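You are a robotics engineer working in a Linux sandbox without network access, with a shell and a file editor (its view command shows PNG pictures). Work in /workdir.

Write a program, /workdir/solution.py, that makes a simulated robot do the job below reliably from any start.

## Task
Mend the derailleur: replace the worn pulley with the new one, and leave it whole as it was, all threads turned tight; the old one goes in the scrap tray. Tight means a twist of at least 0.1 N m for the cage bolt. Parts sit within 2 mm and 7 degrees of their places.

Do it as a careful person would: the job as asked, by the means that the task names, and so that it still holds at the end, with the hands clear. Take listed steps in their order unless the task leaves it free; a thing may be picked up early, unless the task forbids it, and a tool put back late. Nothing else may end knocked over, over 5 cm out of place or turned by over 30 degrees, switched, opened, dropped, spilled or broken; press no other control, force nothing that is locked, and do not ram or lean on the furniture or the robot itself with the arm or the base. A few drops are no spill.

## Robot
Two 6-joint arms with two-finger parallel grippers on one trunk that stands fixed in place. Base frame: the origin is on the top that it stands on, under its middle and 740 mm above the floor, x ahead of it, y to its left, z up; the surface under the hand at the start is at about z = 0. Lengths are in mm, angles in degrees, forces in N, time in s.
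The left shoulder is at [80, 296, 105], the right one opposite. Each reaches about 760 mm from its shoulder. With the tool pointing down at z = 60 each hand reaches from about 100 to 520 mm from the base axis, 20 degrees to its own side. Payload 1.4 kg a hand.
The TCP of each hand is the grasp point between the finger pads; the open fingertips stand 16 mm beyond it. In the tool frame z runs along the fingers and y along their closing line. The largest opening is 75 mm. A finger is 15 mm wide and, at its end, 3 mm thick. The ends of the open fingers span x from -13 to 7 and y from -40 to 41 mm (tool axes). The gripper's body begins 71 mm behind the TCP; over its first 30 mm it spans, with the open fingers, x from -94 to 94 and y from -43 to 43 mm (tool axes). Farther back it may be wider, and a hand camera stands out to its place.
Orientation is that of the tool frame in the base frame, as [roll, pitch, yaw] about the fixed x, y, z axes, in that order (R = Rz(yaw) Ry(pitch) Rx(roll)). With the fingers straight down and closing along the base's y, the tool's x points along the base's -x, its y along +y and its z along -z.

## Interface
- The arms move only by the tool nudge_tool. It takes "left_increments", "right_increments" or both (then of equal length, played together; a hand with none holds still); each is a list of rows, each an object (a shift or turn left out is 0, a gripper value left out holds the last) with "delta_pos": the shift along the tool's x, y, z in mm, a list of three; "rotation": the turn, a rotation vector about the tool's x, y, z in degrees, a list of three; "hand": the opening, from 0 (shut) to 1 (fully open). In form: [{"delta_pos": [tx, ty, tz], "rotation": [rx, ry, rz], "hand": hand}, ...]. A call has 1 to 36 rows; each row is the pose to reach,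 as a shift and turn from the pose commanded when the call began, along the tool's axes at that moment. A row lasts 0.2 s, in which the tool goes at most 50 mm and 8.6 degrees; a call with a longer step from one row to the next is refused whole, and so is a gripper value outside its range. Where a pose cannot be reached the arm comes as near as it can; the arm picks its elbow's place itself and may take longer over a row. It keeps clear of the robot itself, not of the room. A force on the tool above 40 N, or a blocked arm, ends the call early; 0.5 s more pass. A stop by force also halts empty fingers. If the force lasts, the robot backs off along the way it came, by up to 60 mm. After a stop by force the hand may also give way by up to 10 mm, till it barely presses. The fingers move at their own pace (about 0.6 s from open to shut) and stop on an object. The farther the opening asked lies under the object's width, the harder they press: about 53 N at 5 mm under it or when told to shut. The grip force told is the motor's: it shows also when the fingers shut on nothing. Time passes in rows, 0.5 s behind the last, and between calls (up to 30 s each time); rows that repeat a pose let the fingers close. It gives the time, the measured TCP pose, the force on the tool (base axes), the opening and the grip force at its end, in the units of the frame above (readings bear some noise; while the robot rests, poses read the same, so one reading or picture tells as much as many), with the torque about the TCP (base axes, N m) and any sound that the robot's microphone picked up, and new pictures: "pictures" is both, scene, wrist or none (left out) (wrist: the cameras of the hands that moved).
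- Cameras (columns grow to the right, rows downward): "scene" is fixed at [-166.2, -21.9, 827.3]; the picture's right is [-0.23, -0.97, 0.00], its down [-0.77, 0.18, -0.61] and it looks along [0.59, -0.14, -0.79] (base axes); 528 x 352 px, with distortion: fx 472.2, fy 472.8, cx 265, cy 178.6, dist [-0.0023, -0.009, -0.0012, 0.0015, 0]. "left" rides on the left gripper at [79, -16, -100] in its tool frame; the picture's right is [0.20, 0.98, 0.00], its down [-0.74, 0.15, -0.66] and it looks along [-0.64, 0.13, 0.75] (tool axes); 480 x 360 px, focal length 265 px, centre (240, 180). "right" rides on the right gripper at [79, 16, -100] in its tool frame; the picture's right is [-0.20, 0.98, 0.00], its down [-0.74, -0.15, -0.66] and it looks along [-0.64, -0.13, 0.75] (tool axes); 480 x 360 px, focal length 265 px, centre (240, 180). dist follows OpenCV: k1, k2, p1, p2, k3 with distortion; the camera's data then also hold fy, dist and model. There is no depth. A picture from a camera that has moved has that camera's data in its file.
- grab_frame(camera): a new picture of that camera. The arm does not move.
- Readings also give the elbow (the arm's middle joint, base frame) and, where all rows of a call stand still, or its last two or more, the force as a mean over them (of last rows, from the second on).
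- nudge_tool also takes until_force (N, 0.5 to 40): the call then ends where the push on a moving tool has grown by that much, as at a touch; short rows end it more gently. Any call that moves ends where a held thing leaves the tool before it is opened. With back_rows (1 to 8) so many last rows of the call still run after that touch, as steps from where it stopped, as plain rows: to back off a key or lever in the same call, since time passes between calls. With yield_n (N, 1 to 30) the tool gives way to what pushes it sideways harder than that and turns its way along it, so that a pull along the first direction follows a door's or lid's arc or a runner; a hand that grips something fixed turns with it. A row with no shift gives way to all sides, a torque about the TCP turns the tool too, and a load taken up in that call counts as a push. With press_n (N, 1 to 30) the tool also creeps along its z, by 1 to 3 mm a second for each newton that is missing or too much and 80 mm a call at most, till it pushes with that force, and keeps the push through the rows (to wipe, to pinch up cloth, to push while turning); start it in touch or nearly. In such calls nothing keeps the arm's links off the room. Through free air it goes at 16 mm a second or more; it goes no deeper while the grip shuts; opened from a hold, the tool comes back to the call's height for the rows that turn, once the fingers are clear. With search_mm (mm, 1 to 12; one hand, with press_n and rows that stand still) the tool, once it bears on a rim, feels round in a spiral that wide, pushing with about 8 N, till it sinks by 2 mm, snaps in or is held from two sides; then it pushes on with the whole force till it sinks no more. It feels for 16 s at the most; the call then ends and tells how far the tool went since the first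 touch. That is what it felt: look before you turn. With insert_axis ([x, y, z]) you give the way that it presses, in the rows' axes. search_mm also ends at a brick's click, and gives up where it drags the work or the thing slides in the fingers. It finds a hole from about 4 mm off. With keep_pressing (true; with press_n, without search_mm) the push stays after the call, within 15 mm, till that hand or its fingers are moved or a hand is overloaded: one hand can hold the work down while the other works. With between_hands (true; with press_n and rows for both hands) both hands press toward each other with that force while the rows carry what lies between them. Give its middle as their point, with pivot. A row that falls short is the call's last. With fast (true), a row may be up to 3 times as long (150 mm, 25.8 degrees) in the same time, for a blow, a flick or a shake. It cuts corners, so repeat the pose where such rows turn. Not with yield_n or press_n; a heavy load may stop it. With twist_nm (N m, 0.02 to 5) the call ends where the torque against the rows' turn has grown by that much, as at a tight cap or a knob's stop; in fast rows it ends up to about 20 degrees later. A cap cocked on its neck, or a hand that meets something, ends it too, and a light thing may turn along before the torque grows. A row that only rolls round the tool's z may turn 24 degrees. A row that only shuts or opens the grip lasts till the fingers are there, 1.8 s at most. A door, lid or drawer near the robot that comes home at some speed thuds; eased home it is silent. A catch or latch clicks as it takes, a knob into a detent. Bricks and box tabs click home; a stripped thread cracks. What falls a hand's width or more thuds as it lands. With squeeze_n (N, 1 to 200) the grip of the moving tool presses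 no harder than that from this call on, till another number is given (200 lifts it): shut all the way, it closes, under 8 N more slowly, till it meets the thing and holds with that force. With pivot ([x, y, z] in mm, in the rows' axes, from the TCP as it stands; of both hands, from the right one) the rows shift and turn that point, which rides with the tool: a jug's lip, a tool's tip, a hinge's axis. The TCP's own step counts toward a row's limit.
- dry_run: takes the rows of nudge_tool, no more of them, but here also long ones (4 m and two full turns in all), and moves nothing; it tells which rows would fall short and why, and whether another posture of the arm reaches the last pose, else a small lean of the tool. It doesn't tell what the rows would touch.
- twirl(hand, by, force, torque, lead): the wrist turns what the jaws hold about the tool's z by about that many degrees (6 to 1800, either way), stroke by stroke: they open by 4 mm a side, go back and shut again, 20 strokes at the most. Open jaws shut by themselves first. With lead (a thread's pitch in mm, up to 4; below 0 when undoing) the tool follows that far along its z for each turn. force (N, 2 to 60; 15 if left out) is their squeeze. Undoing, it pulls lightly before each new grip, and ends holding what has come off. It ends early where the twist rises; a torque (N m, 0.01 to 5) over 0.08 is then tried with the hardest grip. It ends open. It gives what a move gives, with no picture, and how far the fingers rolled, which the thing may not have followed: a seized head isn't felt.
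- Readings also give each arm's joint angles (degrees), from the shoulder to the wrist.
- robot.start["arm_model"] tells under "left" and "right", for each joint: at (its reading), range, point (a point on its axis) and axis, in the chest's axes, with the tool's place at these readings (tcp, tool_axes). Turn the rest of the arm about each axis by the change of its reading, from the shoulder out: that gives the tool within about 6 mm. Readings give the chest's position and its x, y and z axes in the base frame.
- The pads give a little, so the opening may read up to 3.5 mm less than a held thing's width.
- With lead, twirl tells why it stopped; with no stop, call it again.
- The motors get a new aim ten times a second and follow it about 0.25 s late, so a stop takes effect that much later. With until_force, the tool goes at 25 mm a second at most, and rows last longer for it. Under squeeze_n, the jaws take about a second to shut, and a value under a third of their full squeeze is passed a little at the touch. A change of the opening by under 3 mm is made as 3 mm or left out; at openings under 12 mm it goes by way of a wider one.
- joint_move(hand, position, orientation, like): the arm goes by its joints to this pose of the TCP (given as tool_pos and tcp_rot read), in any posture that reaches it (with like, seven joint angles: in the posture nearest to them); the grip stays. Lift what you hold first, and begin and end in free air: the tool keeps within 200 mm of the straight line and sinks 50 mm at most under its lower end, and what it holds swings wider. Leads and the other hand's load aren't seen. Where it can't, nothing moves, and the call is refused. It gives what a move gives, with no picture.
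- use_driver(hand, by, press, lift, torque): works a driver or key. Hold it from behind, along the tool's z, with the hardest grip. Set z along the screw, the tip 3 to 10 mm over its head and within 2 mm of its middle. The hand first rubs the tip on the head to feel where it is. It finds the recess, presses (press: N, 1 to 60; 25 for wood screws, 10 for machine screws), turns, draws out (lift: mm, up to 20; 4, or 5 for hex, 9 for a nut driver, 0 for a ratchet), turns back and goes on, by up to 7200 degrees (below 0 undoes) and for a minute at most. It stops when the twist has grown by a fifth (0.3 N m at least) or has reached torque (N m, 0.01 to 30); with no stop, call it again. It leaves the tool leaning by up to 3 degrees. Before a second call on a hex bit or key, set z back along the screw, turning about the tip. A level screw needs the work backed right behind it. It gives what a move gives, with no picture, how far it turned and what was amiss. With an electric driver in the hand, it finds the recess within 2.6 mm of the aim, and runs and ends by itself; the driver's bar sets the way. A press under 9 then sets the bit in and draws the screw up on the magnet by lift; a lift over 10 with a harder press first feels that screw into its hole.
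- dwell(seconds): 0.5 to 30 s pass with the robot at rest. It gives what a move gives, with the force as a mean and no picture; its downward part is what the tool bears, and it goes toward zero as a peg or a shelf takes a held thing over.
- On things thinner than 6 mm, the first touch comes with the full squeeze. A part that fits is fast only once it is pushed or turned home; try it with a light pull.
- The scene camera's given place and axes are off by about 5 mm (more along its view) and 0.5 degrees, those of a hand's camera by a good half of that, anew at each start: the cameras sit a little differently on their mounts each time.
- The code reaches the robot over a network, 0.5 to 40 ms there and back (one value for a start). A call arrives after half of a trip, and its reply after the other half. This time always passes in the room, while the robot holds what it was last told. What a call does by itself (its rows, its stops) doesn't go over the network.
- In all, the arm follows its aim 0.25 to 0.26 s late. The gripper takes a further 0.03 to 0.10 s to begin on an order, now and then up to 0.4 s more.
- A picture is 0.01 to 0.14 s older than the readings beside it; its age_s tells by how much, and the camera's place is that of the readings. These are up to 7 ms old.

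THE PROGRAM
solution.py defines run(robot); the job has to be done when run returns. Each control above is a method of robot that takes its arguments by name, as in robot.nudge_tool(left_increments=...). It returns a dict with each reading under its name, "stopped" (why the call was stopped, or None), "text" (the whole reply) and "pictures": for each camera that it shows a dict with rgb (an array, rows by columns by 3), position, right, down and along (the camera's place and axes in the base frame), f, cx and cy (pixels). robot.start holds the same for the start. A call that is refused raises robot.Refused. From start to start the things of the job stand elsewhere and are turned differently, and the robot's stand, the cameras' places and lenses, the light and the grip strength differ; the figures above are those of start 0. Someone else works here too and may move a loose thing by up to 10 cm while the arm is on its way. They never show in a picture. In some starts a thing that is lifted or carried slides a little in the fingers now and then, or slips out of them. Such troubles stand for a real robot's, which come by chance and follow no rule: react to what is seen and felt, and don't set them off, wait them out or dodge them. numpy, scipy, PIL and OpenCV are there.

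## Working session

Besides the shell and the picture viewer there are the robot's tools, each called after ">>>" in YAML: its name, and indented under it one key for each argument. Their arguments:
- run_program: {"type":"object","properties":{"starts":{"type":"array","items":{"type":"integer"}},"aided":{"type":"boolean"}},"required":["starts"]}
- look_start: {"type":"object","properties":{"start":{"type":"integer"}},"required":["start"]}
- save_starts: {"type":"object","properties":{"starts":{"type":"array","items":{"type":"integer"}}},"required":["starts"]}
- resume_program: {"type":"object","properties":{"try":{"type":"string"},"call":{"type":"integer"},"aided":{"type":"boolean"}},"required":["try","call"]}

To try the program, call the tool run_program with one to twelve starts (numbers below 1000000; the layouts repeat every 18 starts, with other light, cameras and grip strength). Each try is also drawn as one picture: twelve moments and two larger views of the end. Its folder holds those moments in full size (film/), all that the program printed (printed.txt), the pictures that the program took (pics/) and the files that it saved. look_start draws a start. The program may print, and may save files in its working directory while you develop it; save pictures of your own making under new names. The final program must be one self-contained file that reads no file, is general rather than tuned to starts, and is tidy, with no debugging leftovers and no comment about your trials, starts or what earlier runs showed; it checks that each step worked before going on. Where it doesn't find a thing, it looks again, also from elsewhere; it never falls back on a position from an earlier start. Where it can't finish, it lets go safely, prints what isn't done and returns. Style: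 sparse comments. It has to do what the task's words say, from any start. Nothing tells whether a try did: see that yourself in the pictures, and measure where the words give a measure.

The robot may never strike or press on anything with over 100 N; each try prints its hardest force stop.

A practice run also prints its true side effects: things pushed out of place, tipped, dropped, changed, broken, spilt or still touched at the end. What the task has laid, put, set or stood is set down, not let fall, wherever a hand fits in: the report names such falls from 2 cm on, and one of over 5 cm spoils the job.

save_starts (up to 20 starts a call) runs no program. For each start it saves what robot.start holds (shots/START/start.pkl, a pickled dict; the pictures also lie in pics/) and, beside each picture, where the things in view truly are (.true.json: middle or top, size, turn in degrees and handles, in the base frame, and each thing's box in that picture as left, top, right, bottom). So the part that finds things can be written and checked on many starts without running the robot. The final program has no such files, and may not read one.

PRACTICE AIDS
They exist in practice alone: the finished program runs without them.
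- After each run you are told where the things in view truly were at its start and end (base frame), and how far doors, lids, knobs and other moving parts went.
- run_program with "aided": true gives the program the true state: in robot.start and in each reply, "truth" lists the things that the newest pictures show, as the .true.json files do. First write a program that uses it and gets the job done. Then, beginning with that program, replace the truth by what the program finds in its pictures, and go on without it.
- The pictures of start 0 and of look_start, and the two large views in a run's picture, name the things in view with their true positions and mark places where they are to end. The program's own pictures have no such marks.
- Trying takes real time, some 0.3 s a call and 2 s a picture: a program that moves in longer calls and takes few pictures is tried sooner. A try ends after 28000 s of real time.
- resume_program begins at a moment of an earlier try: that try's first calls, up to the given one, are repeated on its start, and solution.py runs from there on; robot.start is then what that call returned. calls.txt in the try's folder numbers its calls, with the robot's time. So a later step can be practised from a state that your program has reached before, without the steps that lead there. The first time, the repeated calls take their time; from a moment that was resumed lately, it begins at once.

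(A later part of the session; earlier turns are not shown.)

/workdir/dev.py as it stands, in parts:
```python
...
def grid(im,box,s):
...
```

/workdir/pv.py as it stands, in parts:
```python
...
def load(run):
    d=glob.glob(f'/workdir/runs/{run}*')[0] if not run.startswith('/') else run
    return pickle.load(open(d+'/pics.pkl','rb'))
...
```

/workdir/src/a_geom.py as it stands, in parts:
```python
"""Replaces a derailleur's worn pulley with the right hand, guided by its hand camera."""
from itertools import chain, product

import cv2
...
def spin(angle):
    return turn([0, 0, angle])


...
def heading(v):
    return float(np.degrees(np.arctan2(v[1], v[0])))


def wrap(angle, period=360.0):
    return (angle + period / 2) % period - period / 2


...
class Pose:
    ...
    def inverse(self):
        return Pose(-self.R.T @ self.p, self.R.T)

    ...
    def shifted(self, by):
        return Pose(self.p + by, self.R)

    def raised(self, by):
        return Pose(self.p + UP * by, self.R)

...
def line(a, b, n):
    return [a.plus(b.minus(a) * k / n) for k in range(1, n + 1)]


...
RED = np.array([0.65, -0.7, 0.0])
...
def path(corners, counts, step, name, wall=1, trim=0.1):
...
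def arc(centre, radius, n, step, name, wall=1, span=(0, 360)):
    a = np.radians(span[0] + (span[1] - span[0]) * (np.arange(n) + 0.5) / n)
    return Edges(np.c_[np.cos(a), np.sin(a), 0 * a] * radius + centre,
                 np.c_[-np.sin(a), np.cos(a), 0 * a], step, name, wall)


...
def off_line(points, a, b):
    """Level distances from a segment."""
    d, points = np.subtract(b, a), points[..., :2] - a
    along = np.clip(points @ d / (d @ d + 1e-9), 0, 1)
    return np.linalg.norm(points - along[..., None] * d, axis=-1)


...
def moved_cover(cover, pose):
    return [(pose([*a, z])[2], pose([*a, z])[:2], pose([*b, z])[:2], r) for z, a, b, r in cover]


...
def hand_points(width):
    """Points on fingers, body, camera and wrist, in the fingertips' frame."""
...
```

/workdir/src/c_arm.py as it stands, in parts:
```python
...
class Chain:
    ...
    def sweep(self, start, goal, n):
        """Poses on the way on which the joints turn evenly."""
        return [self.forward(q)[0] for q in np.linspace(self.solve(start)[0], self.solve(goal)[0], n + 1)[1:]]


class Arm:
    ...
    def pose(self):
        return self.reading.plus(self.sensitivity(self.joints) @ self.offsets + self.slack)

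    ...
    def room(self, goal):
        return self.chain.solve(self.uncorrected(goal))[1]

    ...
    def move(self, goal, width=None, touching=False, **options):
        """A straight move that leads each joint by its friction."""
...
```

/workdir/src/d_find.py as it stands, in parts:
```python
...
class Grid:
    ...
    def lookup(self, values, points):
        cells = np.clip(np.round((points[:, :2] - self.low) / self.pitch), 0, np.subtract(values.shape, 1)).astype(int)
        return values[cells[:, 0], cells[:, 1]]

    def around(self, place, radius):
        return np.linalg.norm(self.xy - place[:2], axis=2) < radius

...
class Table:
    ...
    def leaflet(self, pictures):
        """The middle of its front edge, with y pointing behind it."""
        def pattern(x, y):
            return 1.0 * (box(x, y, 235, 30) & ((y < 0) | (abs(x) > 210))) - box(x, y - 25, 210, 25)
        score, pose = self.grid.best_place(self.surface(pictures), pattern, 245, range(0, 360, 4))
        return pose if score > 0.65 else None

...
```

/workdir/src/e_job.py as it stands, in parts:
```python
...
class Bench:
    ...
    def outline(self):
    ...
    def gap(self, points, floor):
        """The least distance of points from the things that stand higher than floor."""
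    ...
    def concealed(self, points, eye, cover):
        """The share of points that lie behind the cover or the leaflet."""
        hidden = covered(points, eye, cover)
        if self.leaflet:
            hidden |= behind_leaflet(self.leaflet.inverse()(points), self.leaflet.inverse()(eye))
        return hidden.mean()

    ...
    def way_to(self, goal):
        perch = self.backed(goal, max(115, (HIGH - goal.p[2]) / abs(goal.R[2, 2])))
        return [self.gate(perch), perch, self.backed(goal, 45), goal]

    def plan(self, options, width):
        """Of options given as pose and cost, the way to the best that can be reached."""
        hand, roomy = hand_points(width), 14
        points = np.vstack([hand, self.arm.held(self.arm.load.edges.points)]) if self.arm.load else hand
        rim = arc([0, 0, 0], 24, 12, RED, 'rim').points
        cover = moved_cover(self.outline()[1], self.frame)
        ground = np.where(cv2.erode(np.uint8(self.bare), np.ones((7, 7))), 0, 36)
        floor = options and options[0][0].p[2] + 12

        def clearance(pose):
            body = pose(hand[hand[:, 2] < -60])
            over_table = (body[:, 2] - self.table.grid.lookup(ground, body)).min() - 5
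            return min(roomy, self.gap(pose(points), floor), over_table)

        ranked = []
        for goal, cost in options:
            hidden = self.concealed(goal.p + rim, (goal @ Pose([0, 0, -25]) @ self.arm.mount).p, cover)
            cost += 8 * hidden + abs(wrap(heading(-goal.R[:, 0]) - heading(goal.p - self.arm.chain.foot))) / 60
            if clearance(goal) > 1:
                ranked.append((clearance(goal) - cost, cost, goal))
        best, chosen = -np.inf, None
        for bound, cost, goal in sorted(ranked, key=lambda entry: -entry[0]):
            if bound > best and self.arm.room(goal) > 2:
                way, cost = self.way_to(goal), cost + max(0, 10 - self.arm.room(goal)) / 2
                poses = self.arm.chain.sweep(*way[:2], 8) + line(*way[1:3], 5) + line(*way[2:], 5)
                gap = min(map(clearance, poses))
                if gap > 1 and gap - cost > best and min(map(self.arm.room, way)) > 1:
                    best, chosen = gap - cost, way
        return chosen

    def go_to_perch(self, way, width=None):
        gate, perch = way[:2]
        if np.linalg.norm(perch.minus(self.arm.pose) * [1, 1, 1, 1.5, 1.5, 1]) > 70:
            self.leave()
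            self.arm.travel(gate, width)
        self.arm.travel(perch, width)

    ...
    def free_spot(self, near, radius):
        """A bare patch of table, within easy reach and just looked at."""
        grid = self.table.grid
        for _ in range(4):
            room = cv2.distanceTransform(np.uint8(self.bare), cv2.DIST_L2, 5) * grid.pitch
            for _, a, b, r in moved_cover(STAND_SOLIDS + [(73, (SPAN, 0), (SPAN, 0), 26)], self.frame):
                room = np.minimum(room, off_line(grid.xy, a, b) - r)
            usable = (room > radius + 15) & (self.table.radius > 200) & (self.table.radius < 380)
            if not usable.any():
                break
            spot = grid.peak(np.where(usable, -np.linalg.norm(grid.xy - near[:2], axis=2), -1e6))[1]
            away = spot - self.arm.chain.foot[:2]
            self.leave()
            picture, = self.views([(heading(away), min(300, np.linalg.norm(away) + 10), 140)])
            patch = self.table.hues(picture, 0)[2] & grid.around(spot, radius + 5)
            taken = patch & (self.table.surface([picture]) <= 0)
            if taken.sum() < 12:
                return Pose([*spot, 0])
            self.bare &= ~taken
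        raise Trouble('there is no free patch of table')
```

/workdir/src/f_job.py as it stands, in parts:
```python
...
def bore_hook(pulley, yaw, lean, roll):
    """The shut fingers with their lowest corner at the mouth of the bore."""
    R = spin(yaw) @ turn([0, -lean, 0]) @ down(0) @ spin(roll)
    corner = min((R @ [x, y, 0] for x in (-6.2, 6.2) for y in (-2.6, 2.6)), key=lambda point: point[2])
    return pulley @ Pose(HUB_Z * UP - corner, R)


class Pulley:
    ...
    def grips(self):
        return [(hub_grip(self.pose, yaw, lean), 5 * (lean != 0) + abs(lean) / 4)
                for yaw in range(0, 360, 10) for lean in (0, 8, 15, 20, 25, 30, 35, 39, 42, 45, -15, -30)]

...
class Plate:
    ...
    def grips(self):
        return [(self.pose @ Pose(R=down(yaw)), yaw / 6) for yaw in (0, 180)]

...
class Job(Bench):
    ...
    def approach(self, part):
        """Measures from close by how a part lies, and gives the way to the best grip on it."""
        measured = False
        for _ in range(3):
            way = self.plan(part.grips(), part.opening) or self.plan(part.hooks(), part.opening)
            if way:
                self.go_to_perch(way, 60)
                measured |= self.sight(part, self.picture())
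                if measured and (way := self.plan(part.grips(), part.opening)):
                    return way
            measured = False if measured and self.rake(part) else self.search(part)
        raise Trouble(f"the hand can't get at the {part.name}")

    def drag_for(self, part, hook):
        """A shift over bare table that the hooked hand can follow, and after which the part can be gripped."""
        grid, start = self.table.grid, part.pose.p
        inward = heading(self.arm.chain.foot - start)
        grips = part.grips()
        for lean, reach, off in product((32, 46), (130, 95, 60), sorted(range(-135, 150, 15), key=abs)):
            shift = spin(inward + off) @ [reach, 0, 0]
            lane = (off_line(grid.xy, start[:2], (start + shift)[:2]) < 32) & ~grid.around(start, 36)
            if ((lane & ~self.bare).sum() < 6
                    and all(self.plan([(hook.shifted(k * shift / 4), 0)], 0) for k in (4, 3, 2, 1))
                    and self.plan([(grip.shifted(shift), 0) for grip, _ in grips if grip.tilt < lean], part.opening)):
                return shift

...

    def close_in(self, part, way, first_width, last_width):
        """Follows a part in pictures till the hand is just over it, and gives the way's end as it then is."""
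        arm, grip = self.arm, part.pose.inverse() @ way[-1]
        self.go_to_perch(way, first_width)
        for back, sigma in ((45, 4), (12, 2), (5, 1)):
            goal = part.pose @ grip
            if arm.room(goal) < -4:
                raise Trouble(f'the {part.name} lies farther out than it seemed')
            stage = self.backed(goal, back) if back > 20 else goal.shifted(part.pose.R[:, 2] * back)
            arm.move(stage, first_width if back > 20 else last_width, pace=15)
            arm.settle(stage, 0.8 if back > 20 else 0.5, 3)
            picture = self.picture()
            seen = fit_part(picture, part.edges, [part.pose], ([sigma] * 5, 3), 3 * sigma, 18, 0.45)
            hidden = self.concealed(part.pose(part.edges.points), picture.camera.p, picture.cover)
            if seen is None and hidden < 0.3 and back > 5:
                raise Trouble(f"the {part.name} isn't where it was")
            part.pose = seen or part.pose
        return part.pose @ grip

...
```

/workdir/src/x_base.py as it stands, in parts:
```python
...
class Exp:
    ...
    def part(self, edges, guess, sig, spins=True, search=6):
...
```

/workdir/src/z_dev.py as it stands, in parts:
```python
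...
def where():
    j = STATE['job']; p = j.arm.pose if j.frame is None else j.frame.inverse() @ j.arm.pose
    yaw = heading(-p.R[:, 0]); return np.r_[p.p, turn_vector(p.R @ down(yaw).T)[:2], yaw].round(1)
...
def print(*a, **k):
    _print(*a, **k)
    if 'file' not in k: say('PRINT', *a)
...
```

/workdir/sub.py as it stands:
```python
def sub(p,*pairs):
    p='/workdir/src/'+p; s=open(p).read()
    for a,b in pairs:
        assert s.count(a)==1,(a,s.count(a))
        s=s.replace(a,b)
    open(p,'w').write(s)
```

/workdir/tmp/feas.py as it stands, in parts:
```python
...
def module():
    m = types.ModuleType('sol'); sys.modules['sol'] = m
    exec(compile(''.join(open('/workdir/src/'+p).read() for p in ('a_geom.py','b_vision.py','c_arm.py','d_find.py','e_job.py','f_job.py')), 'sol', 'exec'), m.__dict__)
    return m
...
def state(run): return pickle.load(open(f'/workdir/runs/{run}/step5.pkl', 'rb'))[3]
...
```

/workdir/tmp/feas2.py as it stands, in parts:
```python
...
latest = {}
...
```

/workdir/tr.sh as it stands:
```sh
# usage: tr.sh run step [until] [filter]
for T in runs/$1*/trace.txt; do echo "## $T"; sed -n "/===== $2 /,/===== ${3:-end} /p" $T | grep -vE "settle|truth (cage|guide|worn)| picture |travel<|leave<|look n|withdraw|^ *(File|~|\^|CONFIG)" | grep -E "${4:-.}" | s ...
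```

View /workdir/tmp/m.png

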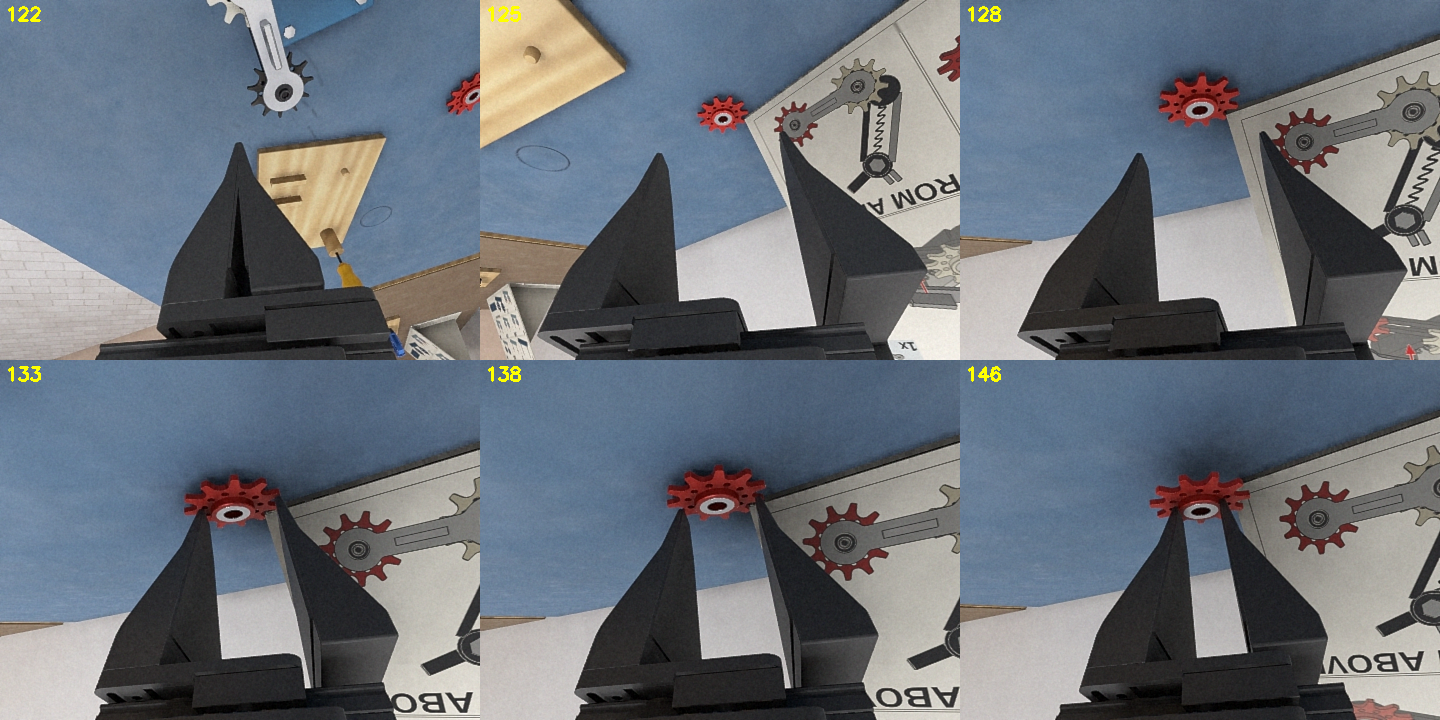

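```bash
cd /workdir && sh tr.sh 085_start12 5 | grep -v "fit_part new None" | awk '/pushed 60/{f=1} f' | grep -v "^ spots$" | cut -c1-130 | uniq -c | sed -n '1,50p'; cat > tmp/feas7.py <<'E'
import sys; sys.path.insert(0, '/workdir/tmp')
from feas import *
job = state('085_start12'); job.bare |= job.table.grid.around(job.new.pose.p, 45)
true = Pose([341,-203,0], spin(-45)); fix = job.frame @ true.inverse()
job.new.pose = Pose(fix([698,-188,0])); print(job.new.pose.p, job.leaflet.inverse()(job.new.pose.p))
hand = hand_points(36); ground = np.where(cv2.erode(np.uint8(job.bare), np.ones((7, 7))), 0, 36)
for yaw in range(-10, 70, 10):
  for lean in (38,44,50,55):
    for roll in (-70,-45,45,70,85):
        g = bore_hook(job.new.pose, yaw, lean, roll); room = job.arm.room(g); gap = job.gap(g(hand), 20); body = g(hand[hand[:,2] < -60])
        if room > 0 and gap > -8: print(yaw, lean, roll, 'room', round(room), 'gap', round(gap), round(job.gap(g(hand_points(0)), 20)), 'over', round((body[:,2]-job.table.grid.lookup(ground, body)).min()-5), 'low', round(body[:,2].min()), bool(job.plan([(g,0)],36)))
E
python3 tmp/feas7.py
```

```text
      1 PRINT pushed 60 100 281
      1  plan [269.2 177.9 12.1] axis [-19.2 -22.5] yaw 49.2
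      1  spots [243.4 261.7 12. ]
      1  spots [204.2 176.7 70. ] [201.4 179.5 70. ] [198.5 182.3 70. ]
      1  fit_part n 50 1.0 new [244.3 267.3 1.3] axis [-0.2 0.1] yaw 60.7
      1  plan None
      1  plan [249.2 270. 15.7] axis [0.6 -55. ] yaw 12.5
     32  plan None
      1  spots [237.8 250.4 12. ]
      1  spots [178.8 173.8 70. ] [175.9 176.6 70. ] [184.4 173.8 70. ]
      1  fit_part n 22 0.45 new None
      1  spots [237.8 250.4 12. ]
      1  spots [184.4 179.4 70. ] [181.6 182.2 70. ] [190.1 179.5 70. ]
      1  spots [232.2 250.4 12. ] [229.3 253.2 12. ] [226.5 256. 12. ]
      1  spots [173.1 185. 70. ] [170.2 187.9 70. ] [167.4 190.7 70. ]
      1  spots [240.6 253.2 12. ]
      1  spots [198.6 171. 70. ] [195.8 173.8 70. ] [201.4 173.9 70. ]
      1  spots [237.8 250.4 12. ]
      1  spots [170.3 165.2 70. ] [167.5 168. 70. ] [164.7 170.9 70. ]
      1  spots [232.2 250.4 12. ]
      1  spots [187.4 148.3 70. ] [184.6 151.2 70. ] [181.7 154. 70. ]
      1  spots [235. 247.6 12. ] [232.2 250.4 12. ]
      1  spots [150.5 168. 70. ] [147.7 170.8 70. ] [144.8 173.6 70. ]
      1  spots [220.8 250.3 12. ] [232.2 244.7 12. ] [229.3 247.5 12. ]
      1  spots [240.6 253.2 12. ]
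      1  plan None
      1  plan [245.8 255.8 19.5] axis [-3.6 -49.8] yaw 8.4
      1  spots [243.4 256.1 12. ]
      1  spots [209.9 182.4 70. ] [207. 185.2 70. ] [204.2 188. 70. ]
      1  fit_part n 50 1.0 new [246.3 263.6 1.7] axis [0. 0.1] yaw 60.6
      1  plan None
      1  plan [251.2 266.2 16.1] axis [0.5 -55. ] yaw 12.4
     38  plan None
      1  spots [237.8 250.4 12. ]
      1  spots [178.8 173.8 70. ] [175.9 176.6 70. ] [184.4 173.8 70. ]
      1  fit_part n 23 0.46 new None
      1  spots [237.8 250.4 12. ] [235. 253.2 12. ]
      1  spots [184.4 179.4 70. ] [181.6 182.2 70. ] [190.1 179.5 70. ]
      1  spots [232.1 256. 12. ]
      1  spots [240.6 253.2 12. ]
      1  spots [198.6 171. 70. ] [195.8 173.8 70. ] [201.4 173.9 70. ]
      1  spots [237.8 250.4 12. ]
      1  spots [170.3 165.2 70. ] [167.5 168. 70. ] [164.7 170.9 70. ]
      1  spots [232.2 250.4 12. ]
      1  spots [187.4 148.3 70. ] [184.6 151.2 70. ] [181.7 154. 70. ]
      1  spots [235. 247.6 12. ] [232.2 250.4 12. ]
      1  spots [153.4 165.1 70. ] [150.5 168. 70. ] [147.7 170.8 70. ]
      1  spots [232.2 250.4 12. ]
      1  spots [145. 151. 70.] [142.1 153.8 70. ] [139.3 156.6 70. ]
      1  spots [240.6 253.2 12. ]
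[ 703.8 -181.9    0. ] [247.8  25.3   0. ]
0 38 45 room 12 gap -6 1 over 14 low 45 False
0 44 45 room 27 gap -4 0 over 2 low 39 False
0 50 45 room 39 gap -7 -2 over -11 low 30 False
0 55 45 room 47 gap -5 -5 over -22 low 19 False
10 38 45 room 8 gap -1 3 over 26 low 45 False
10 38 70 room 19 gap 5 5 over 23 low 40 True
10 38 85 room 25 gap -1 -1 over 33 low 38 False
10 44 45 room 25 gap -5 5 over 17 low 39 False
10 44 70 room 32 gap 8 8 over 23 low 32 True
10 44 85 room 37 gap 4 4 over 26 low 31 True
10 50 45 room 37 gap -1 5 over 6 low 30 False
10 50 70 room 42 gap 7 9 over 16 low 25 True
10 50 85 room 37 gap 8 7 over 18 low 23 True
10 55 45 room 45 gap -3 3 over -4 low 19 False
10 55 70 room 49 gap 8 8 over 7 low 18 True
10 55 85 room 36 gap 7 7 over 9 low 16 False
20 38 70 room 11 gap 10 14 over 9 low 40 True
20 38 85 room 18 gap 13 14 over 15 low 38 True
20 44 45 room 19 gap 0 9 over 14 low 39 False
20 44 70 room 26 gap 11 11 over 7 low 32 True
20 44 85 room 31 gap 12 13 over 9 low 31 True
20 50 45 room 32 gap -1 7 over 9 low 30 False
20 50 70 room 37 gap 8 13 over 14 low 25 True
20 50 85 room 40 gap 11 12 over 5 low 23 True
20 55 45 room 41 gap -2 6 over 14 low 19 False
20 55 70 room 44 gap 11 12 over 10 low 18 True
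20 55 85 room 44 gap 11 11 over 1 low 16 False
30 38 85 room 5 gap 19 19 over 0 low 38 False
30 44 45 room 10 gap 2 11 over 6 low 39 True
30 44 70 room 16 gap 12 14 over -1 low 32 False
30 44 85 room 20 gap 18 19 over -6 low 31 False
30 50 45 room 25 gap 0 10 over 0 low 30 False
30 50 70 room 28 gap 11 16 over -3 low 25 False
30 50 85 room 31 gap 16 18 over -14 low 23 False
30 55 45 room 34 gap 2 10 over 4 low 19 True
30 55 70 room 36 gap 12 16 over -9 low 18 False
30 55 85 room 38 gap 16 18 over -20 low 16 False
40 44 -70 room 24 gap -5 -8 over 15 low 32 False
40 44 85 room 4 gap 22 23 over -8 low 31 False
40 50 -70 room 25 gap -5 -7 over 10 low 25 False
40 50 45 room 12 gap 3 14 over 0 low 30 False
40 50 70 room 14 gap 14 18 over -8 low 25 False
40 50 85 room 18 gap 22 23 over -16 low 23 False
40 55 -70 room 27 gap -5 -6 over 1 low 18 False
40 55 -45 room 42 gap -7 -2 over -41 low 0 False
40 55 45 room 23 gap 6 14 over -6 low 19 False
40 55 70 room 24 gap 15 20 over -14 low 18 False
40 55 85 room 26 gap 22 22 over -21 low 16 False
50 38 -70 room 12 gap -6 -5 over 23 low 40 False
50 44 -70 room 13 gap -4 -5 over 27 low 32 False
50 44 -45 room 17 gap -5 -1 over 10 low 27 False
50 50 -70 room 15 gap -1 -3 over 20 low 25 False
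50 50 -45 room 28 gap -3 -1 over -8 low 12 False
50 55 -70 room 17 gap -1 -2 over 13 low 18 False
50 55 -45 room 36 gap -3 -1 over -22 low 0 False
50 55 45 room 5 gap 8 18 over -15 low 19 False
50 55 70 room 3 gap 17 22 over -18 low 18 False
50 55 85 room 6 gap 25 27 over -23 low 16 False
60 44 -70 room 1 gap 1 -1 over 27 low 32 False
60 44 -45 room 4 gap -1 0 over 22 low 27 False
60 50 -70 room 3 gap 2 0 over 20 low 25 False
60 50 -45 room 17 gap -1 1 over 7 low 12 False
60 55 -70 room 5 gap 3 2 over 13 low 18 False
60 55 -45 room 25 gap -1 2 over -5 low 0 False
```

```bash
cd /workdir && python3 - <<'E'
from sub import sub
import re
s = open('src/e_job.py').read()
a = s.index('    def plan(self, options, width):'); b = s.index('    def go_to_perch')
s = s[:a] + '''    def plan(self, options, width, shifts=(0,)):
        """Of options given as pose and cost, the way to the best that can be reached at each of the shifts."""
        arm, hand, roomy = self.arm, hand_points(width), 14
        points = np.vstack([hand, arm.held(arm.load.edges.points)]) if arm.load else hand
        rim = arc([0, 0, 0], 24, 12, RED, 'rim').points
        cover = moved_cover(self.outline()[1], self.frame)
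        ground = np.where(cv2.erode(np.uint8(self.bare), np.ones((7, 7))), 0, 36)

        def clearance(pose):
            body = pose(hand[hand[:, 2] < -60])
            over_table = (body[:, 2] - self.table.grid.lookup(ground, body)).min() - 5
            return min(roomy, self.gap(pose(points), options[0][0].p[2] + 12), over_table)

        def leeway(way):
            if min(map(arm.room, way)) <= 1:
                return 0
            return min(map(clearance, arm.chain.sweep(*way[:2], 8) + line(*way[1:3], 5) + line(*way[2:], 5)))

        ranked = []
        for goal, cost in options:
            gap = min(clearance(goal.shifted(shift)) for shift in shifts)
            if gap > 1:
                hidden = self.concealed(goal.p + rim, (goal @ Pose([0, 0, -25]) @ arm.mount).p, cover)
                cost += 8 * hidden + abs(wrap(heading(-goal.R[:, 0]) - heading(goal.p - arm.chain.foot))) / 60
                ranked.append((gap - cost, cost, goal))
        best, chosen = -np.inf, None
        for bound, cost, goal in sorted(ranked, key=lambda entry: -entry[0]):
            if bound > best and (room := arm.room(goal)) > 2:
                ways, cost = [self.way_to(goal.shifted(shift)) for shift in shifts], cost + max(0, 10 - room) / 2
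                gap = min(map(leeway, ways))
                if gap > 1 and gap - cost > best:
                    best, chosen = gap - cost, ways[0]
        return chosen

''' + s[b:]
open('src/e_job.py', 'w').write(s)
s = open('src/f_job.py').read()
a = s.index('    def drag_for('); b = s.index('    def close_in(')
s = s[:a] + '''    def drags(self, start):
        """Shifts over bare table that bring a pulley nearer or more into the open, the best first."""
        grid = self.table.grid

        def awkward(shift):
            place = start + shift
            return max(520, np.linalg.norm(place - self.arm.chain.foot)) - 2 * min(60, self.gap(place[None], 0))

        for shift in sorted((reach * spin(way)[:, 0] for reach in (40, 70, 100) for way in range(0, 360, 15)), key=awkward):
            lane = (off_line(grid.xy, start[:2], (start + shift)[:2]) < 32) & ~grid.around(start, 36)
            if awkward(shift) < awkward(0) - 15 and (lane & ~self.bare).sum() < 6:
                yield shift

    def rake(self, part):
        """Drags a part that no grip can get at, and tells whether there was a way to."""
        arm = self.arm
        hooks = [(hook, cost) for hook, cost in part.hooks() if arm.room(hook) > 2]
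        for shift in self.drags(part.pose.p):
            if way := self.plan(hooks, part.opening, (0, shift / 2, shift)):
                pressed = self.close_in(part, way, part.opening, 0).raised(-12)
                arm.move(pressed, pace=2, touching=True)
                arm.move(pressed.shifted(shift), pace=4, touching=True)
                part.pose = part.pose.shifted(shift)
                arm.move(arm.pose.raised(25), pace=5, touching=True)
                return True
        return False

''' + s[b:]
open('src/f_job.py', 'w').write(s)
sub('f_job.py', ("30, 35, 39, 42, 45, -15", "30, 35, 39, -15"), ("        for _ in range(3):\n            way = self.plan(part.grips()", "        for _ in range(4):\n            way = self.plan(part.grips()"))
sub('a_geom.py', ("from itertools import chain, product\n", "from itertools import chain\n"))
E
cat > tmp/feas5.py <<'E'
import sys; sys.path.insert(0, '/workdir/tmp')
from feas2 import *
def chain_of(job, p):
    out = []; job.new.pose = Pose(p)
    for _ in range(4):
        if (g := job.plan(job.new.grips(), 36)): return out + [f'grip {g[-1].tilt:.0f}']
        hooks = [h for h in job.new.hooks() if job.arm.room(h[0]) > 2]
        for s in job.drags(job.new.pose.p):
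            if (w := job.plan(hooks, 36, (0, s/2, s))): out.append(f'{w[-1].tilt:.0f}:{s[:2].round()}'); job.new.pose = job.new.pose.shifted(s); break
        else: return out + ['STUCK' if job.plan(hooks, 36) else 'NOHOOK']
    return out + ['LOOP']
def one(k):
    job = state(latest[k]); job.on_post = None; c = job.new.pose.p * [1,1,0] + job.table.grid.pitch * 0; rows = []
    c += spin(heading(c - job.arm.chain.foot))[:,0] * 10
    if k not in (4, 10, 15, 3): job.bare |= job.table.grid.around(c, 45)
    room = cv2.distanceTransform(np.uint8(job.bare), cv2.DIST_L2, 5) * 4
    for r in (70, 100):
        for a in range(0, 360, 15):
            p = c + spin(a) @ [r,0,0]; l = job.leaflet.inverse()(p)
            free = job.table.grid.lookup(room, p[None])[0] > 28 or (abs(l[0]) > 240 and l[1] > -10 and abs(l[0]) < 280) or np.linalg.norm(p - job.arm.chain.foot) > 660
            if free:
                t = time.time(); ch = chain_of(job, p)
                if len(ch) > 1 or 'grip' not in ch[0]: rows.append(f'  {r} {a} {p[:2].round()} stand {job.frame.inverse()(p)[:2].round()} {ch} {time.time()-t:.0f}s')
    return k, rows
if __name__ == '__main__':
    with Pool(2) as pool:
        for k, rows in pool.imap(one, [int(a) for a in sys.argv[1:]]): print(k, *rows, sep='\n', flush=True)
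E
OMP_NUM_THREADS=1 timeout 570 python3 tmp/feas5.py 11 12 4 1 8 17 0 13 16 14
```

```text
11
  70 0 [ 712. -296.] stand [283. 193.] ['38:[-100.    0.]', 'grip 25'] 10s
  70 15 [ 710. -278.] stand [269. 205.] ['44:[-97. -26.]', 'grip 25'] 10s
  70 30 [ 703. -261.] stand [252. 212.] ['44:[-87. -50.]', 'grip 25'] 10s
  70 45 [ 692. -247.] stand [234. 214.] ['38:[-87. -50.]', 'grip 25'] 9s
  70 75 [ 660. -229.] stand [199. 206.] ['38:[-87. -50.]', 'grip 20'] 7s
  70 90 [ 642. -226.] stand [184. 195.] ['38:[-97. -26.]', 'grip 0'] 6s
  70 315 [ 692. -346.] stand [303. 144.] ['38:[-100.    0.]', 'grip 20'] 10s
  70 330 [ 703. -331.] stand [301. 162.] ['38:[-100.    0.]', 'grip 25'] 10s
  70 345 [ 710. -314.] stand [294. 179.] ['38:[-100.    0.]', 'grip 25'] 10s
  100 0 [ 742. -296.] stand [305. 214.] ['50:[-100.    0.]', 'grip 35'] 12s
  100 15 [ 739. -270.] stand [284. 230.] ['55:[-70.   0.]', 'grip 39'] 11s
  100 30 [ 729. -246.] stand [260. 241.] ['50:[-97. -26.]', 'grip 30'] 11s
  100 45 [ 713. -225.] stand [234. 244.] ['50:[-87. -50.]', 'grip 30'] 10s
  100 60 [ 692. -210.] stand [208. 241.] ['44:[-71. -71.]', 'grip 30'] 8s
  100 75 [ 668. -200.] stand [184. 232.] ['44:[-50. -87.]', 'grip 30'] 7s
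  100 300 [ 692. -383.] stand [329. 117.] ['38:[-87.  50.]', 'grip 25'] 9s
  100 315 [ 713. -367.] stand [333. 143.] ['44:[-97.  26.]', 'grip 30'] 10s
  100 330 [ 729. -346.] stand [330. 169.] ['44:[-100.    0.]', 'grip 30'] 11s
  100 345 [ 739. -322.] stand [320. 193.] ['50:[-100.    0.]', 'grip 35'] 11s
12
  70 0 [ 724. -259.] stand [311. 223.] ['44:[-100.    0.]', 'grip 25'] 11s
  70 15 [ 722. -241.] stand [296. 234.] ['38:[-97. -26.]', 'grip 25'] 10s
  70 30 [ 715. -224.] stand [280. 241.] ['38:[-97. -26.]', 'grip 20'] 10s
  70 330 [ 715. -294.] stand [329. 191.] ['38:[-87.  50.]', 'grip 25'] 10s
  70 345 [ 722. -278.] stand [322. 208.] ['38:[-97.  26.]', 'grip 25'] 11s
  100 0 [ 754. -259.] stand [332. 244.] ['44:[-68.  18.]', 'grip 35'] 12s
  100 15 [ 751. -234.] stand [311. 260.] ['44:[-100.    0.]', 'grip 30'] 11s
  100 30 [ 741. -209.] stand [287. 270.] ['50:[-35. -61.]', 'grip 39'] 12s
  100 45 [ 725. -189.] stand [261. 273.] ['44:[-97. -26.]', 'grip 25'] 8s
  100 60 [ 704. -173.] stand [235. 270.] ['38:[-18. -68.]', 'grip 35'] 8s
  100 285 [ 680. -356.] stand [349. 123.] ['38:[-50.  87.]', 'grip 25'] 10s
  100 300 [ 704. -346.] stand [358. 148.] ['38:[-71.  71.]', 'grip 25'] 10s
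  100 315 [ 725. -330.] stand [362. 173.] ['44:[-87.  50.]', 'grip 25'] 11s
  100 330 [ 741. -309.] stand [358. 199.] ['44:[-97.  26.]', 'grip 25'] 11s
  100 345 [ 751. -285.] stand [348. 223.] ['44:[-97.  26.]', 'grip 30'] 11s
4
  70 0 [ 696. -422.] stand [406.  97.] ['NOHOOK'] 9s
  70 15 [ 694. -404.] stand [391. 108.] ['38:[-26.  97.]', 'grip 35'] 11s
  70 30 [ 687. -387.] stand [374. 115.] ['38:[-26.  97.]', 'grip 35'] 11s
  70 330 [ 687. -457.] stand [424.  66.] ['NOHOOK'] 8s
  70 345 [ 694. -440.] stand [417.  83.] ['NOHOOK'] 9s
  100 0 [ 726. -422.] stand [427. 119.] ['NOHOOK'] 10s
  100 15 [ 723. -396.] stand [406. 135.] ['STUCK'] 10s
  100 30 [ 713. -372.] stand [381. 144.] ['44:[-71.  71.]', 'grip 30'] 11s
  100 45 [ 697. -351.] stand [355. 147.] ['38:[-71.  71.]', 'grip 25'] 11s
  100 315 [ 697. -493.] stand [457.  49.] ['NOHOOK'] 9s
  100 330 [ 713. -472.] stand [453.  74.] ['NOHOOK'] 10s
  100 345 [ 723. -448.] stand [443.  98.] ['NOHOOK'] 10s
1
  70 120 [ 331. -223.] stand [  8. -24.] ['NOHOOK'] 9s
  100 120 [ 316. -197.] stand [-22. -18.] ['NOHOOK'] 8s
8
  100 45 [ 369. -250.] stand [ 59. -13.] ['NOHOOK'] 10s
  100 60 [ 348. -234.] stand [ 33. -15.] ['NOHOOK'] 9s
  100 75 [ 324. -224.] stand [  8. -24.] ['NOHOOK'] 9s
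17
  100 195 [ 321. -281.] stand [ 41. -20.] ['NOHOOK'] 3s
0
13
16
14
  100 45 [ 365. -254.] stand [ 57. -15.] ['NOHOOK'] 7s
  100 60 [ 344. -238.] stand [ 31. -19.] ['NOHOOK'] 7s
  100 75 [ 320. -228.] stand [  7. -29.] ['NOHOOK'] 8s
```

```bash
cd /workdir && ls && cat config.py && cat mk.sh && wc -l src/*.py && ls old
```

```text
__pycache__
build.py
config.py
dev.py
edges.py
mk.sh
mont.py
off.py
old
pics
pv.py
runs
shots
solution.py
src
start0
sub.py
sv.py
t1.py
t2.py
t3.py
t4.py
t5.py
tmp
tr.sh
skip = (1, 2, 3, 4)
last = 5
def go(job, g):
    np, Pose, spin, say = g['np'], g['Pose'], g['spin'], g['print']
    new = job.new
    if not hasattr(job, 'todo'):
        job.todo = [(0, 100), (40, 100), (-25, 100), (60, 100), (20, 85)]; job.home = None; job.pushed = False
    while job.todo:
        if not job.pushed:
            if job.arm.load: job.lay_aside(Pose([*job.home[:2], 0]))
            job.approach(new)
            if job.home is None: job.home = new.pose.p.copy()
            job.bare |= job.table.grid.around(new.pose.p, 45)
            a, r = job.todo[0]; shift = job.home + spin(a) @ [r, 0, 0] - new.pose.p; shift[2] = 0
            options = [(h, c) for h, c in new.hooks() if job.arm.room(h.shifted(shift)) > 0 and job.gap(h.shifted(shift)(g['hand_points'](0)), 20) > 0]
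            way = job.plan(options, 20)
            if not way: say('no push', a, r); job.todo.pop(0); continue
            pressed = job.close_in(new, way, 20, 0).raised(-12)
            job.arm.move(pressed, pace=2, touching=True); job.arm.move(pressed.shifted(shift), pace=4, touching=True)
            job.arm.move(job.arm.pose.raised(25), pace=5, touching=True); job.leave(); job.pushed = True
            job.arm.picture(); say('pushed', a, r, g['STATE']['calls'])
        job.take(new); say('taken at', new.pose.p.round(), round(job.arm.held.tilt), g['STATE']['calls'])
        job.todo.pop(0); job.pushed = False
    if job.arm.load: job.lay_aside(Pose([*job.home[:2], 0]))
instead = {5: go}
cd /workdir; python3 build.py d_find.py e_job.py f_job.py $1 && python3 -m py_compile solution.py
   227 src/a_geom.py
   164 src/b_vision.py
   222 src/c_arm.py
   140 src/d_find.py
   264 src/e_job.py
   594 src/f_job.py
    13 src/x1.py
    32 src/x10.py
    34 src/x11.py
    29 src/x12.py
    24 src/x13.py
    30 src/x14.py
    21 src/x15.py
    30 src/x16.py
    32 src/x17.py
    13 src/x18.py
    17 src/x2.py
    24 src/x3.py
    29 src/x4.py
    19 src/x5.py
    23 src/x6.py
    20 src/x7.py
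    27 src/x8.py
    28 src/x9.py
    88 src/x_base.py
    93 src/z_dev.py
  2237 total
a_geom.py
b_vision.py
c_arm.py
c_arm_033.py
d_find.py
e_job.py
e_job_033.py
f_job.py
f_job_033.py
f_job_ctx6.py
f_job_ctx6b.py
final_046.py
final_060.py
final_075.py
src_060
src_075
src_before_tidy
z_dev.py
```

```bash
cd /workdir && cat src/e_job.py
```

```text
# ---------------------------------------------------------------- looking and moving about

NEAR_VIEWS = [(h, 225, 150, 0) for h in (55, 27, 0, -27)]
FAR_VIEWS = [(h, 330, 210, 20) for h in (-26, -9, 8, 25)]
MORE_VIEWS = [(h, 280, 150, 5) for h in (45, 15, -15, -45)] + [(h, 160, 155, 0) for h in (-35, 0, 35)]
ALL_VIEWS = NEAR_VIEWS + FAR_VIEWS + MORE_VIEWS
POST = Pose([SPAN, 0, PULLEY_Z])
HIGH = 105.0


def spun(pose, angles):
    return [pose @ Pose(R=spin(angle)) for angle in angles]


def level(pose):
    return Pose(pose.p, spin(heading(pose.R[:, 0])))


def fit_part(picture, edges, guesses, sigmas, search, least=20, share=0.6, camera=None):
    """The pose of a part that agrees best with a picture, or None."""
    view, best = (camera or picture.camera).inverse(), None
    for guess in guesses:
        shown = edges if camera else edges[~picture.hidden(guess(edges.points))]
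        if len(shown.points) < least:
            continue
        fit = Fit(lambda x: [(picture, shown, view @ guess.plus(x), ())], spread(*sigmas), search)
        if fit.count() >= least and fit.share() > share:
            least, best = fit.count() + 1, guess.plus(fit.x)
    return best


class Bench:
    """What the hand knows of its surroundings, and how it gets about in them."""

    def __init__(self, robot):
        self.arm = Arm(robot)
        self.frame = self.table = self.bare = self.leaflet = self.tray = None
        self.columns, self.slid = [], False
        self.on_post, self.plate_on = WORN.placed(POST @ Pose(R=spin(180))), True

    def outline(self):
        edges, cover = STAND + GUIDE.placed(Pose([0, 0, PULLEY_Z], spin(180))), list(STAND_COVER)
        if self.on_post:
            cover.append((64, (SPAN, 0), (SPAN, 0), 25))
        edges += self.on_post or INNER
        if self.plate_on:
            edges += PLATE.placed(PLATE_SEAT)
            cover += moved_cover(PLATE_COVER, PLATE_SEAT) + [(HEAD_Z, (x, 0), (x, 0), 4.3) for x in (0, SPAN)]
        return edges, cover

    def picture(self, fresh_grip=False):
        """Takes a picture; a load is measured in it, as it may have slid, and then masked."""
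        arm, picture = self.arm, self.arm.picture()
        if self.frame:
            picture.cover = moved_cover(self.outline()[1], self.frame)
        if arm.load:
            seen = arm.load.in_hand(picture, arm.held, arm.mount)
            moved = seen is None or (abs(seen.minus(arm.held)) > [0.9, 0.9, 1.5, 2.5, 2.5, 2.5]).any()
            self.slid = not fresh_grip and (self.slid or moved)
            if seen and (fresh_grip or moved):
                arm.held = seen
            picture.block(arm.mount.inverse()(arm.held(arm.load.edges.points)))
        return picture

    def look(self, search=4):
        """Takes a picture and corrects the hand's pose by the derailleur, if enough of that shows."""
        arm, picture = self.arm, self.picture()
        edges, cover = self.outline()
        arm.slack = np.zeros(6)
        prior = arm.pose
        fit = Fit(lambda x: [(picture, edges, (prior.plus(x) @ arm.mount).inverse() @ self.frame, cover)],
                  4 * arm.uncertainty(), search, (5, 4, 3, 2, 1.5, 1.5) if search > 8 else (3, 2, 1.5, 1.5))
        if fit.count() > 24 and fit.share() > 0.5:
            if fit.count() > 50:
                arm.learn(prior.plus(fit.x), 4 * fit.covariance)
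            arm.believe(prior.plus(fit.x))
        picture.camera = arm.pose @ arm.mount
        return picture

    def servo(self, goal):
        self.arm.move(goal)
        self.arm.settle(goal)
        return self.look()

    def at(self, x, y, z, yaw):
        return self.frame @ Pose([x, y, z], down(yaw))

    def outlook(self, bearing, radius, z, lean=0):
        return Pose(self.arm.chain.foot + spin(bearing) @ [radius, 0, z], spin(bearing) @ turn([0, -lean, 0]) @ down(0))

    def outward(self):
        """The heading, in the derailleur's frame, that points away from the arm's foot."""
        return heading(self.frame.R.T @ (self.frame(PLATE_SEAT.p) - self.arm.chain.foot))

    def views(self, outlooks):
        for outlook in outlooks:
            self.arm.travel(self.outlook(*outlook), OPEN)
            yield self.look(8) if self.frame else self.picture()

    def views_around(self, pose):
        """Pictures from over a pose, then of the whole table, the nearest first."""
        self.leave()
        away = (pose.p - self.arm.chain.foot)[:2]
        over = heading(away), np.clip(np.linalg.norm(away), 200, 330), 135
        rest = sorted(ALL_VIEWS, key=lambda view: np.linalg.norm(self.outlook(*view)([-40, 0, view[2]]) - pose.p))
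        return self.views([over] + rest)

    def calibrate_camera(self):
        arm, start = self.arm, self.arm.robot.start
        pictures = [Picture(start['pictures']['right'], start['right_width'])]
        for width in (20, 40, 10):
            arm.travel(self.outlook(width - 15, 290, 140), width)
            arm.fingers(width)
            pictures.append(Picture(arm.robot.grab_frame(camera='right')['pictures']['right'], arm.width))
            arm.mount, share = find_mount(pictures)
            if share > 0.7:
                return
        raise Trouble("the fingers can't be made out in the hand's camera")

    def find_derailleur(self):
        edges, cover = self.outline()
        outlooks = [(h, r, 140) for r in (225, 305, 265) for h in (10, -10, 30)] + ALL_VIEWS
        for picture in chain([self.picture()], self.views(outlooks)):
            for plate in plate_candidates(picture, PLATE_Z):
                for guess in spun(plate, (0, 180)):
                    view = picture.camera.inverse()
                    fit = Fit(lambda x: [(picture, edges, view @ guess.plus(x) @ PLATE_SEAT.inverse(), cover)],
                              spread([2, 2, 6], [3, 3, 2]), 0, (6, 5, 4, 3, 2, 1.5))
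                    if fit.count() > 80 and fit.share() > 0.6:
                        seen = guess.plus(fit.x)
                        self.frame = level(seen).at_height(PLATE_Z) @ PLATE_SEAT.inverse()
                        hand = self.frame @ PLATE_SEAT @ seen.inverse() @ self.arm.pose
                        self.arm.learn(hand, spread([2] * 3, [1] * 3))
                        return
        raise Trouble("the derailleur wasn't found")

    def calibrate_arm(self):
        out = self.outward()
        for ahead, yaw, lean in ((0, 0, 0), (10, -55, 0), (0, 0, 22), (10, 40, 0), (20, 80, 0)):
            tips = self.frame @ PLATE_SEAT @ Pose([0, 0, HIGH + 5 - PLATE_Z], spin(out + yaw))
            self.arm.travel(tips @ Pose([ahead, 0, 0], turn([0, -lean, 0]) @ down(0)), 45)
            self.look(12)

    def survey(self):
        pictures = list(self.views(NEAR_VIEWS + FAR_VIEWS))
        self.table = Table(pictures, self.arm.chain.foot)
        self.bare = self.table.surface(pictures) > 0
        self.leaflet, self.tray = self.table.leaflet(pictures), self.table.tray(pictures)
        driver = self.table.driver(pictures)
        self.columns = [] if driver is None else [(157, driver, driver, 22)]
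        return pictures

    def gap(self, points, floor):
        """The least distance of points from the things that stand higher than floor."""
        solids = STAND_SOLIDS + [(73, (SPAN, 0), (SPAN, 0), 26)] * bool(self.on_post) \
            + [(RIB_Z, (0, 0), (SPAN, 0), 15)] * self.plate_on
        gaps = [np.maximum(off_line(points, a, b) - radius, points[:, 2] - top).min()
                for top, a, b, radius in moved_cover(solids, self.frame) + self.columns if top > floor]
        if self.leaflet:
            local = self.leaflet.inverse()(points)
            outside = abs(local[:, 0]) - LEAFLET_SIZE[0] / 2, local[:, 2] - LEAFLET_SIZE[1], local @ LEAFLET_FACE
            gaps.append(np.max(outside, 0).min() - 10)
        return min(gaps, default=np.inf)

    def concealed(self, points, eye, cover):
        """The share of points that lie behind the cover or the leaflet."""
        hidden = covered(points, eye, cover)
        if self.leaflet:
            hidden |= behind_leaflet(self.leaflet.inverse()(points), self.leaflet.inverse()(eye))
        return hidden.mean()

    def backed(self, goal, by):
        """Drawn back along the fingers, and leant outward about the goal as far as it takes to be reached."""
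        across = spin(heading(goal.p - self.arm.chain.foot))[:, 1]
        for lean in range(0, 48, 4):
            pose = Pose(goal.p, turn(-lean * across) @ goal.R) @ Pose([0, 0, -by])
            if self.arm.room(pose) > 3:
                break
        return pose

    def gate(self, perch):
        """Where the hand swings out from to a perch; the fingers dip on the way, the more so the more it leans."""
        away, lean = (perch.p - self.arm.chain.foot)[:2], max(0, perch.tilt - 35)
        outlook = self.outlook(heading(away), min(300, np.linalg.norm(away)), 125 + 2 * lean, lean)
        return outlook @ Pose(R=spin(heading(away) - heading(-perch.R[:, 0])))

    def way_to(self, goal):
        perch = self.backed(goal, max(115, (HIGH - goal.p[2]) / abs(goal.R[2, 2])))
        return [self.gate(perch), perch, self.backed(goal, 45), goal]

    def plan(self, options, width, shifts=(0,)):
        """Of options given as pose and cost, the way to the best that can be reached at each of the shifts."""
        arm, hand, roomy = self.arm, hand_points(width), 14
        points = np.vstack([hand, arm.held(arm.load.edges.points)]) if arm.load else hand
        rim = arc([0, 0, 0], 24, 12, RED, 'rim').points
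        cover = moved_cover(self.outline()[1], self.frame)
        ground = np.where(cv2.erode(np.uint8(self.bare), np.ones((7, 7))), 0, 36)

        def clearance(pose):
            body = pose(hand[hand[:, 2] < -60])
            over_table = (body[:, 2] - self.table.grid.lookup(ground, body)).min() - 5
            return min(roomy, self.gap(pose(points), options[0][0].p[2] + 12), over_table)

        def leeway(way):
            if min(map(arm.room, way)) <= 1:
                return 0
            return min(map(clearance, arm.chain.sweep(*way[:2], 8) + line(*way[1:3], 5) + line(*way[2:], 5)))

        ranked = []
        for goal, cost in options:
            gap = min(clearance(goal.shifted(shift)) for shift in shifts)
            if gap > 1:
                hidden = self.concealed(goal.p + rim, (goal @ Pose([0, 0, -25]) @ arm.mount).p, cover)
                cost += 8 * hidden + abs(wrap(heading(-goal.R[:, 0]) - heading(goal.p - arm.chain.foot))) / 60
                ranked.append((gap - cost, cost, goal))
        best, chosen = -np.inf, None
        for bound, cost, goal in sorted(ranked, key=lambda entry: -entry[0]):
            if bound > best and (room := arm.room(goal)) > 2:
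                ways, cost = [self.way_to(goal.shifted(shift)) for shift in shifts], cost + max(0, 10 - room) / 2
                gap = min(map(leeway, ways))
                if gap > 1 and gap - cost > best:
                    best, chosen = gap - cost, ways[0]
        return chosen

    def go_to_perch(self, way, width=None):
        gate, perch = way[:2]
        if np.linalg.norm(perch.minus(self.arm.pose) * [1, 1, 1, 1.5, 1.5, 1]) > 70:
            self.leave()
            self.arm.travel(gate, width)
        self.arm.travel(perch, width)

    def leave(self):
        """Draws the hand back and up to where it can travel freely."""
        arm = self.arm
        if arm.pose.p[2] < HIGH - 5:
            start = arm.pose
            for by in (45, 170):
                if arm.pose.p[2] < HIGH - 5:
                    arm.move(self.backed(start, min(by, (HIGH + 5 - start.p[2]) / abs(start.R[2, 2]))), pace=12)
        if np.linalg.norm((arm.pose.p - arm.chain.foot)[:2]) > 370 or arm.pose.tilt > 10 and arm.pose.p[2] < 150:
            arm.travel(self.gate(arm.pose))

    def free_spot(self, near, radius):
        """A bare patch of table, within easy reach and just looked at."""
        grid = self.table.grid
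        for _ in range(4):
            room = cv2.distanceTransform(np.uint8(self.bare), cv2.DIST_L2, 5) * grid.pitch
            for _, a, b, r in moved_cover(STAND_SOLIDS + [(73, (SPAN, 0), (SPAN, 0), 26)], self.frame):
                room = np.minimum(room, off_line(grid.xy, a, b) - r)
            usable = (room > radius + 15) & (self.table.radius > 200) & (self.table.radius < 380)
            if not usable.any():
                break
            spot = grid.peak(np.where(usable, -np.linalg.norm(grid.xy - near[:2], axis=2), -1e6))[1]
            away = spot - self.arm.chain.foot[:2]
            self.leave()
            picture, = self.views([(heading(away), min(300, np.linalg.norm(away) + 10), 140)])
            patch = self.table.hues(picture, 0)[2] & grid.around(spot, radius + 5)
            taken = patch & (self.table.surface([picture]) <= 0)
            if taken.sum() < 12:
                return Pose([*spot, 0])
            self.bare &= ~taken
        raise Trouble('there is no free patch of table')
```

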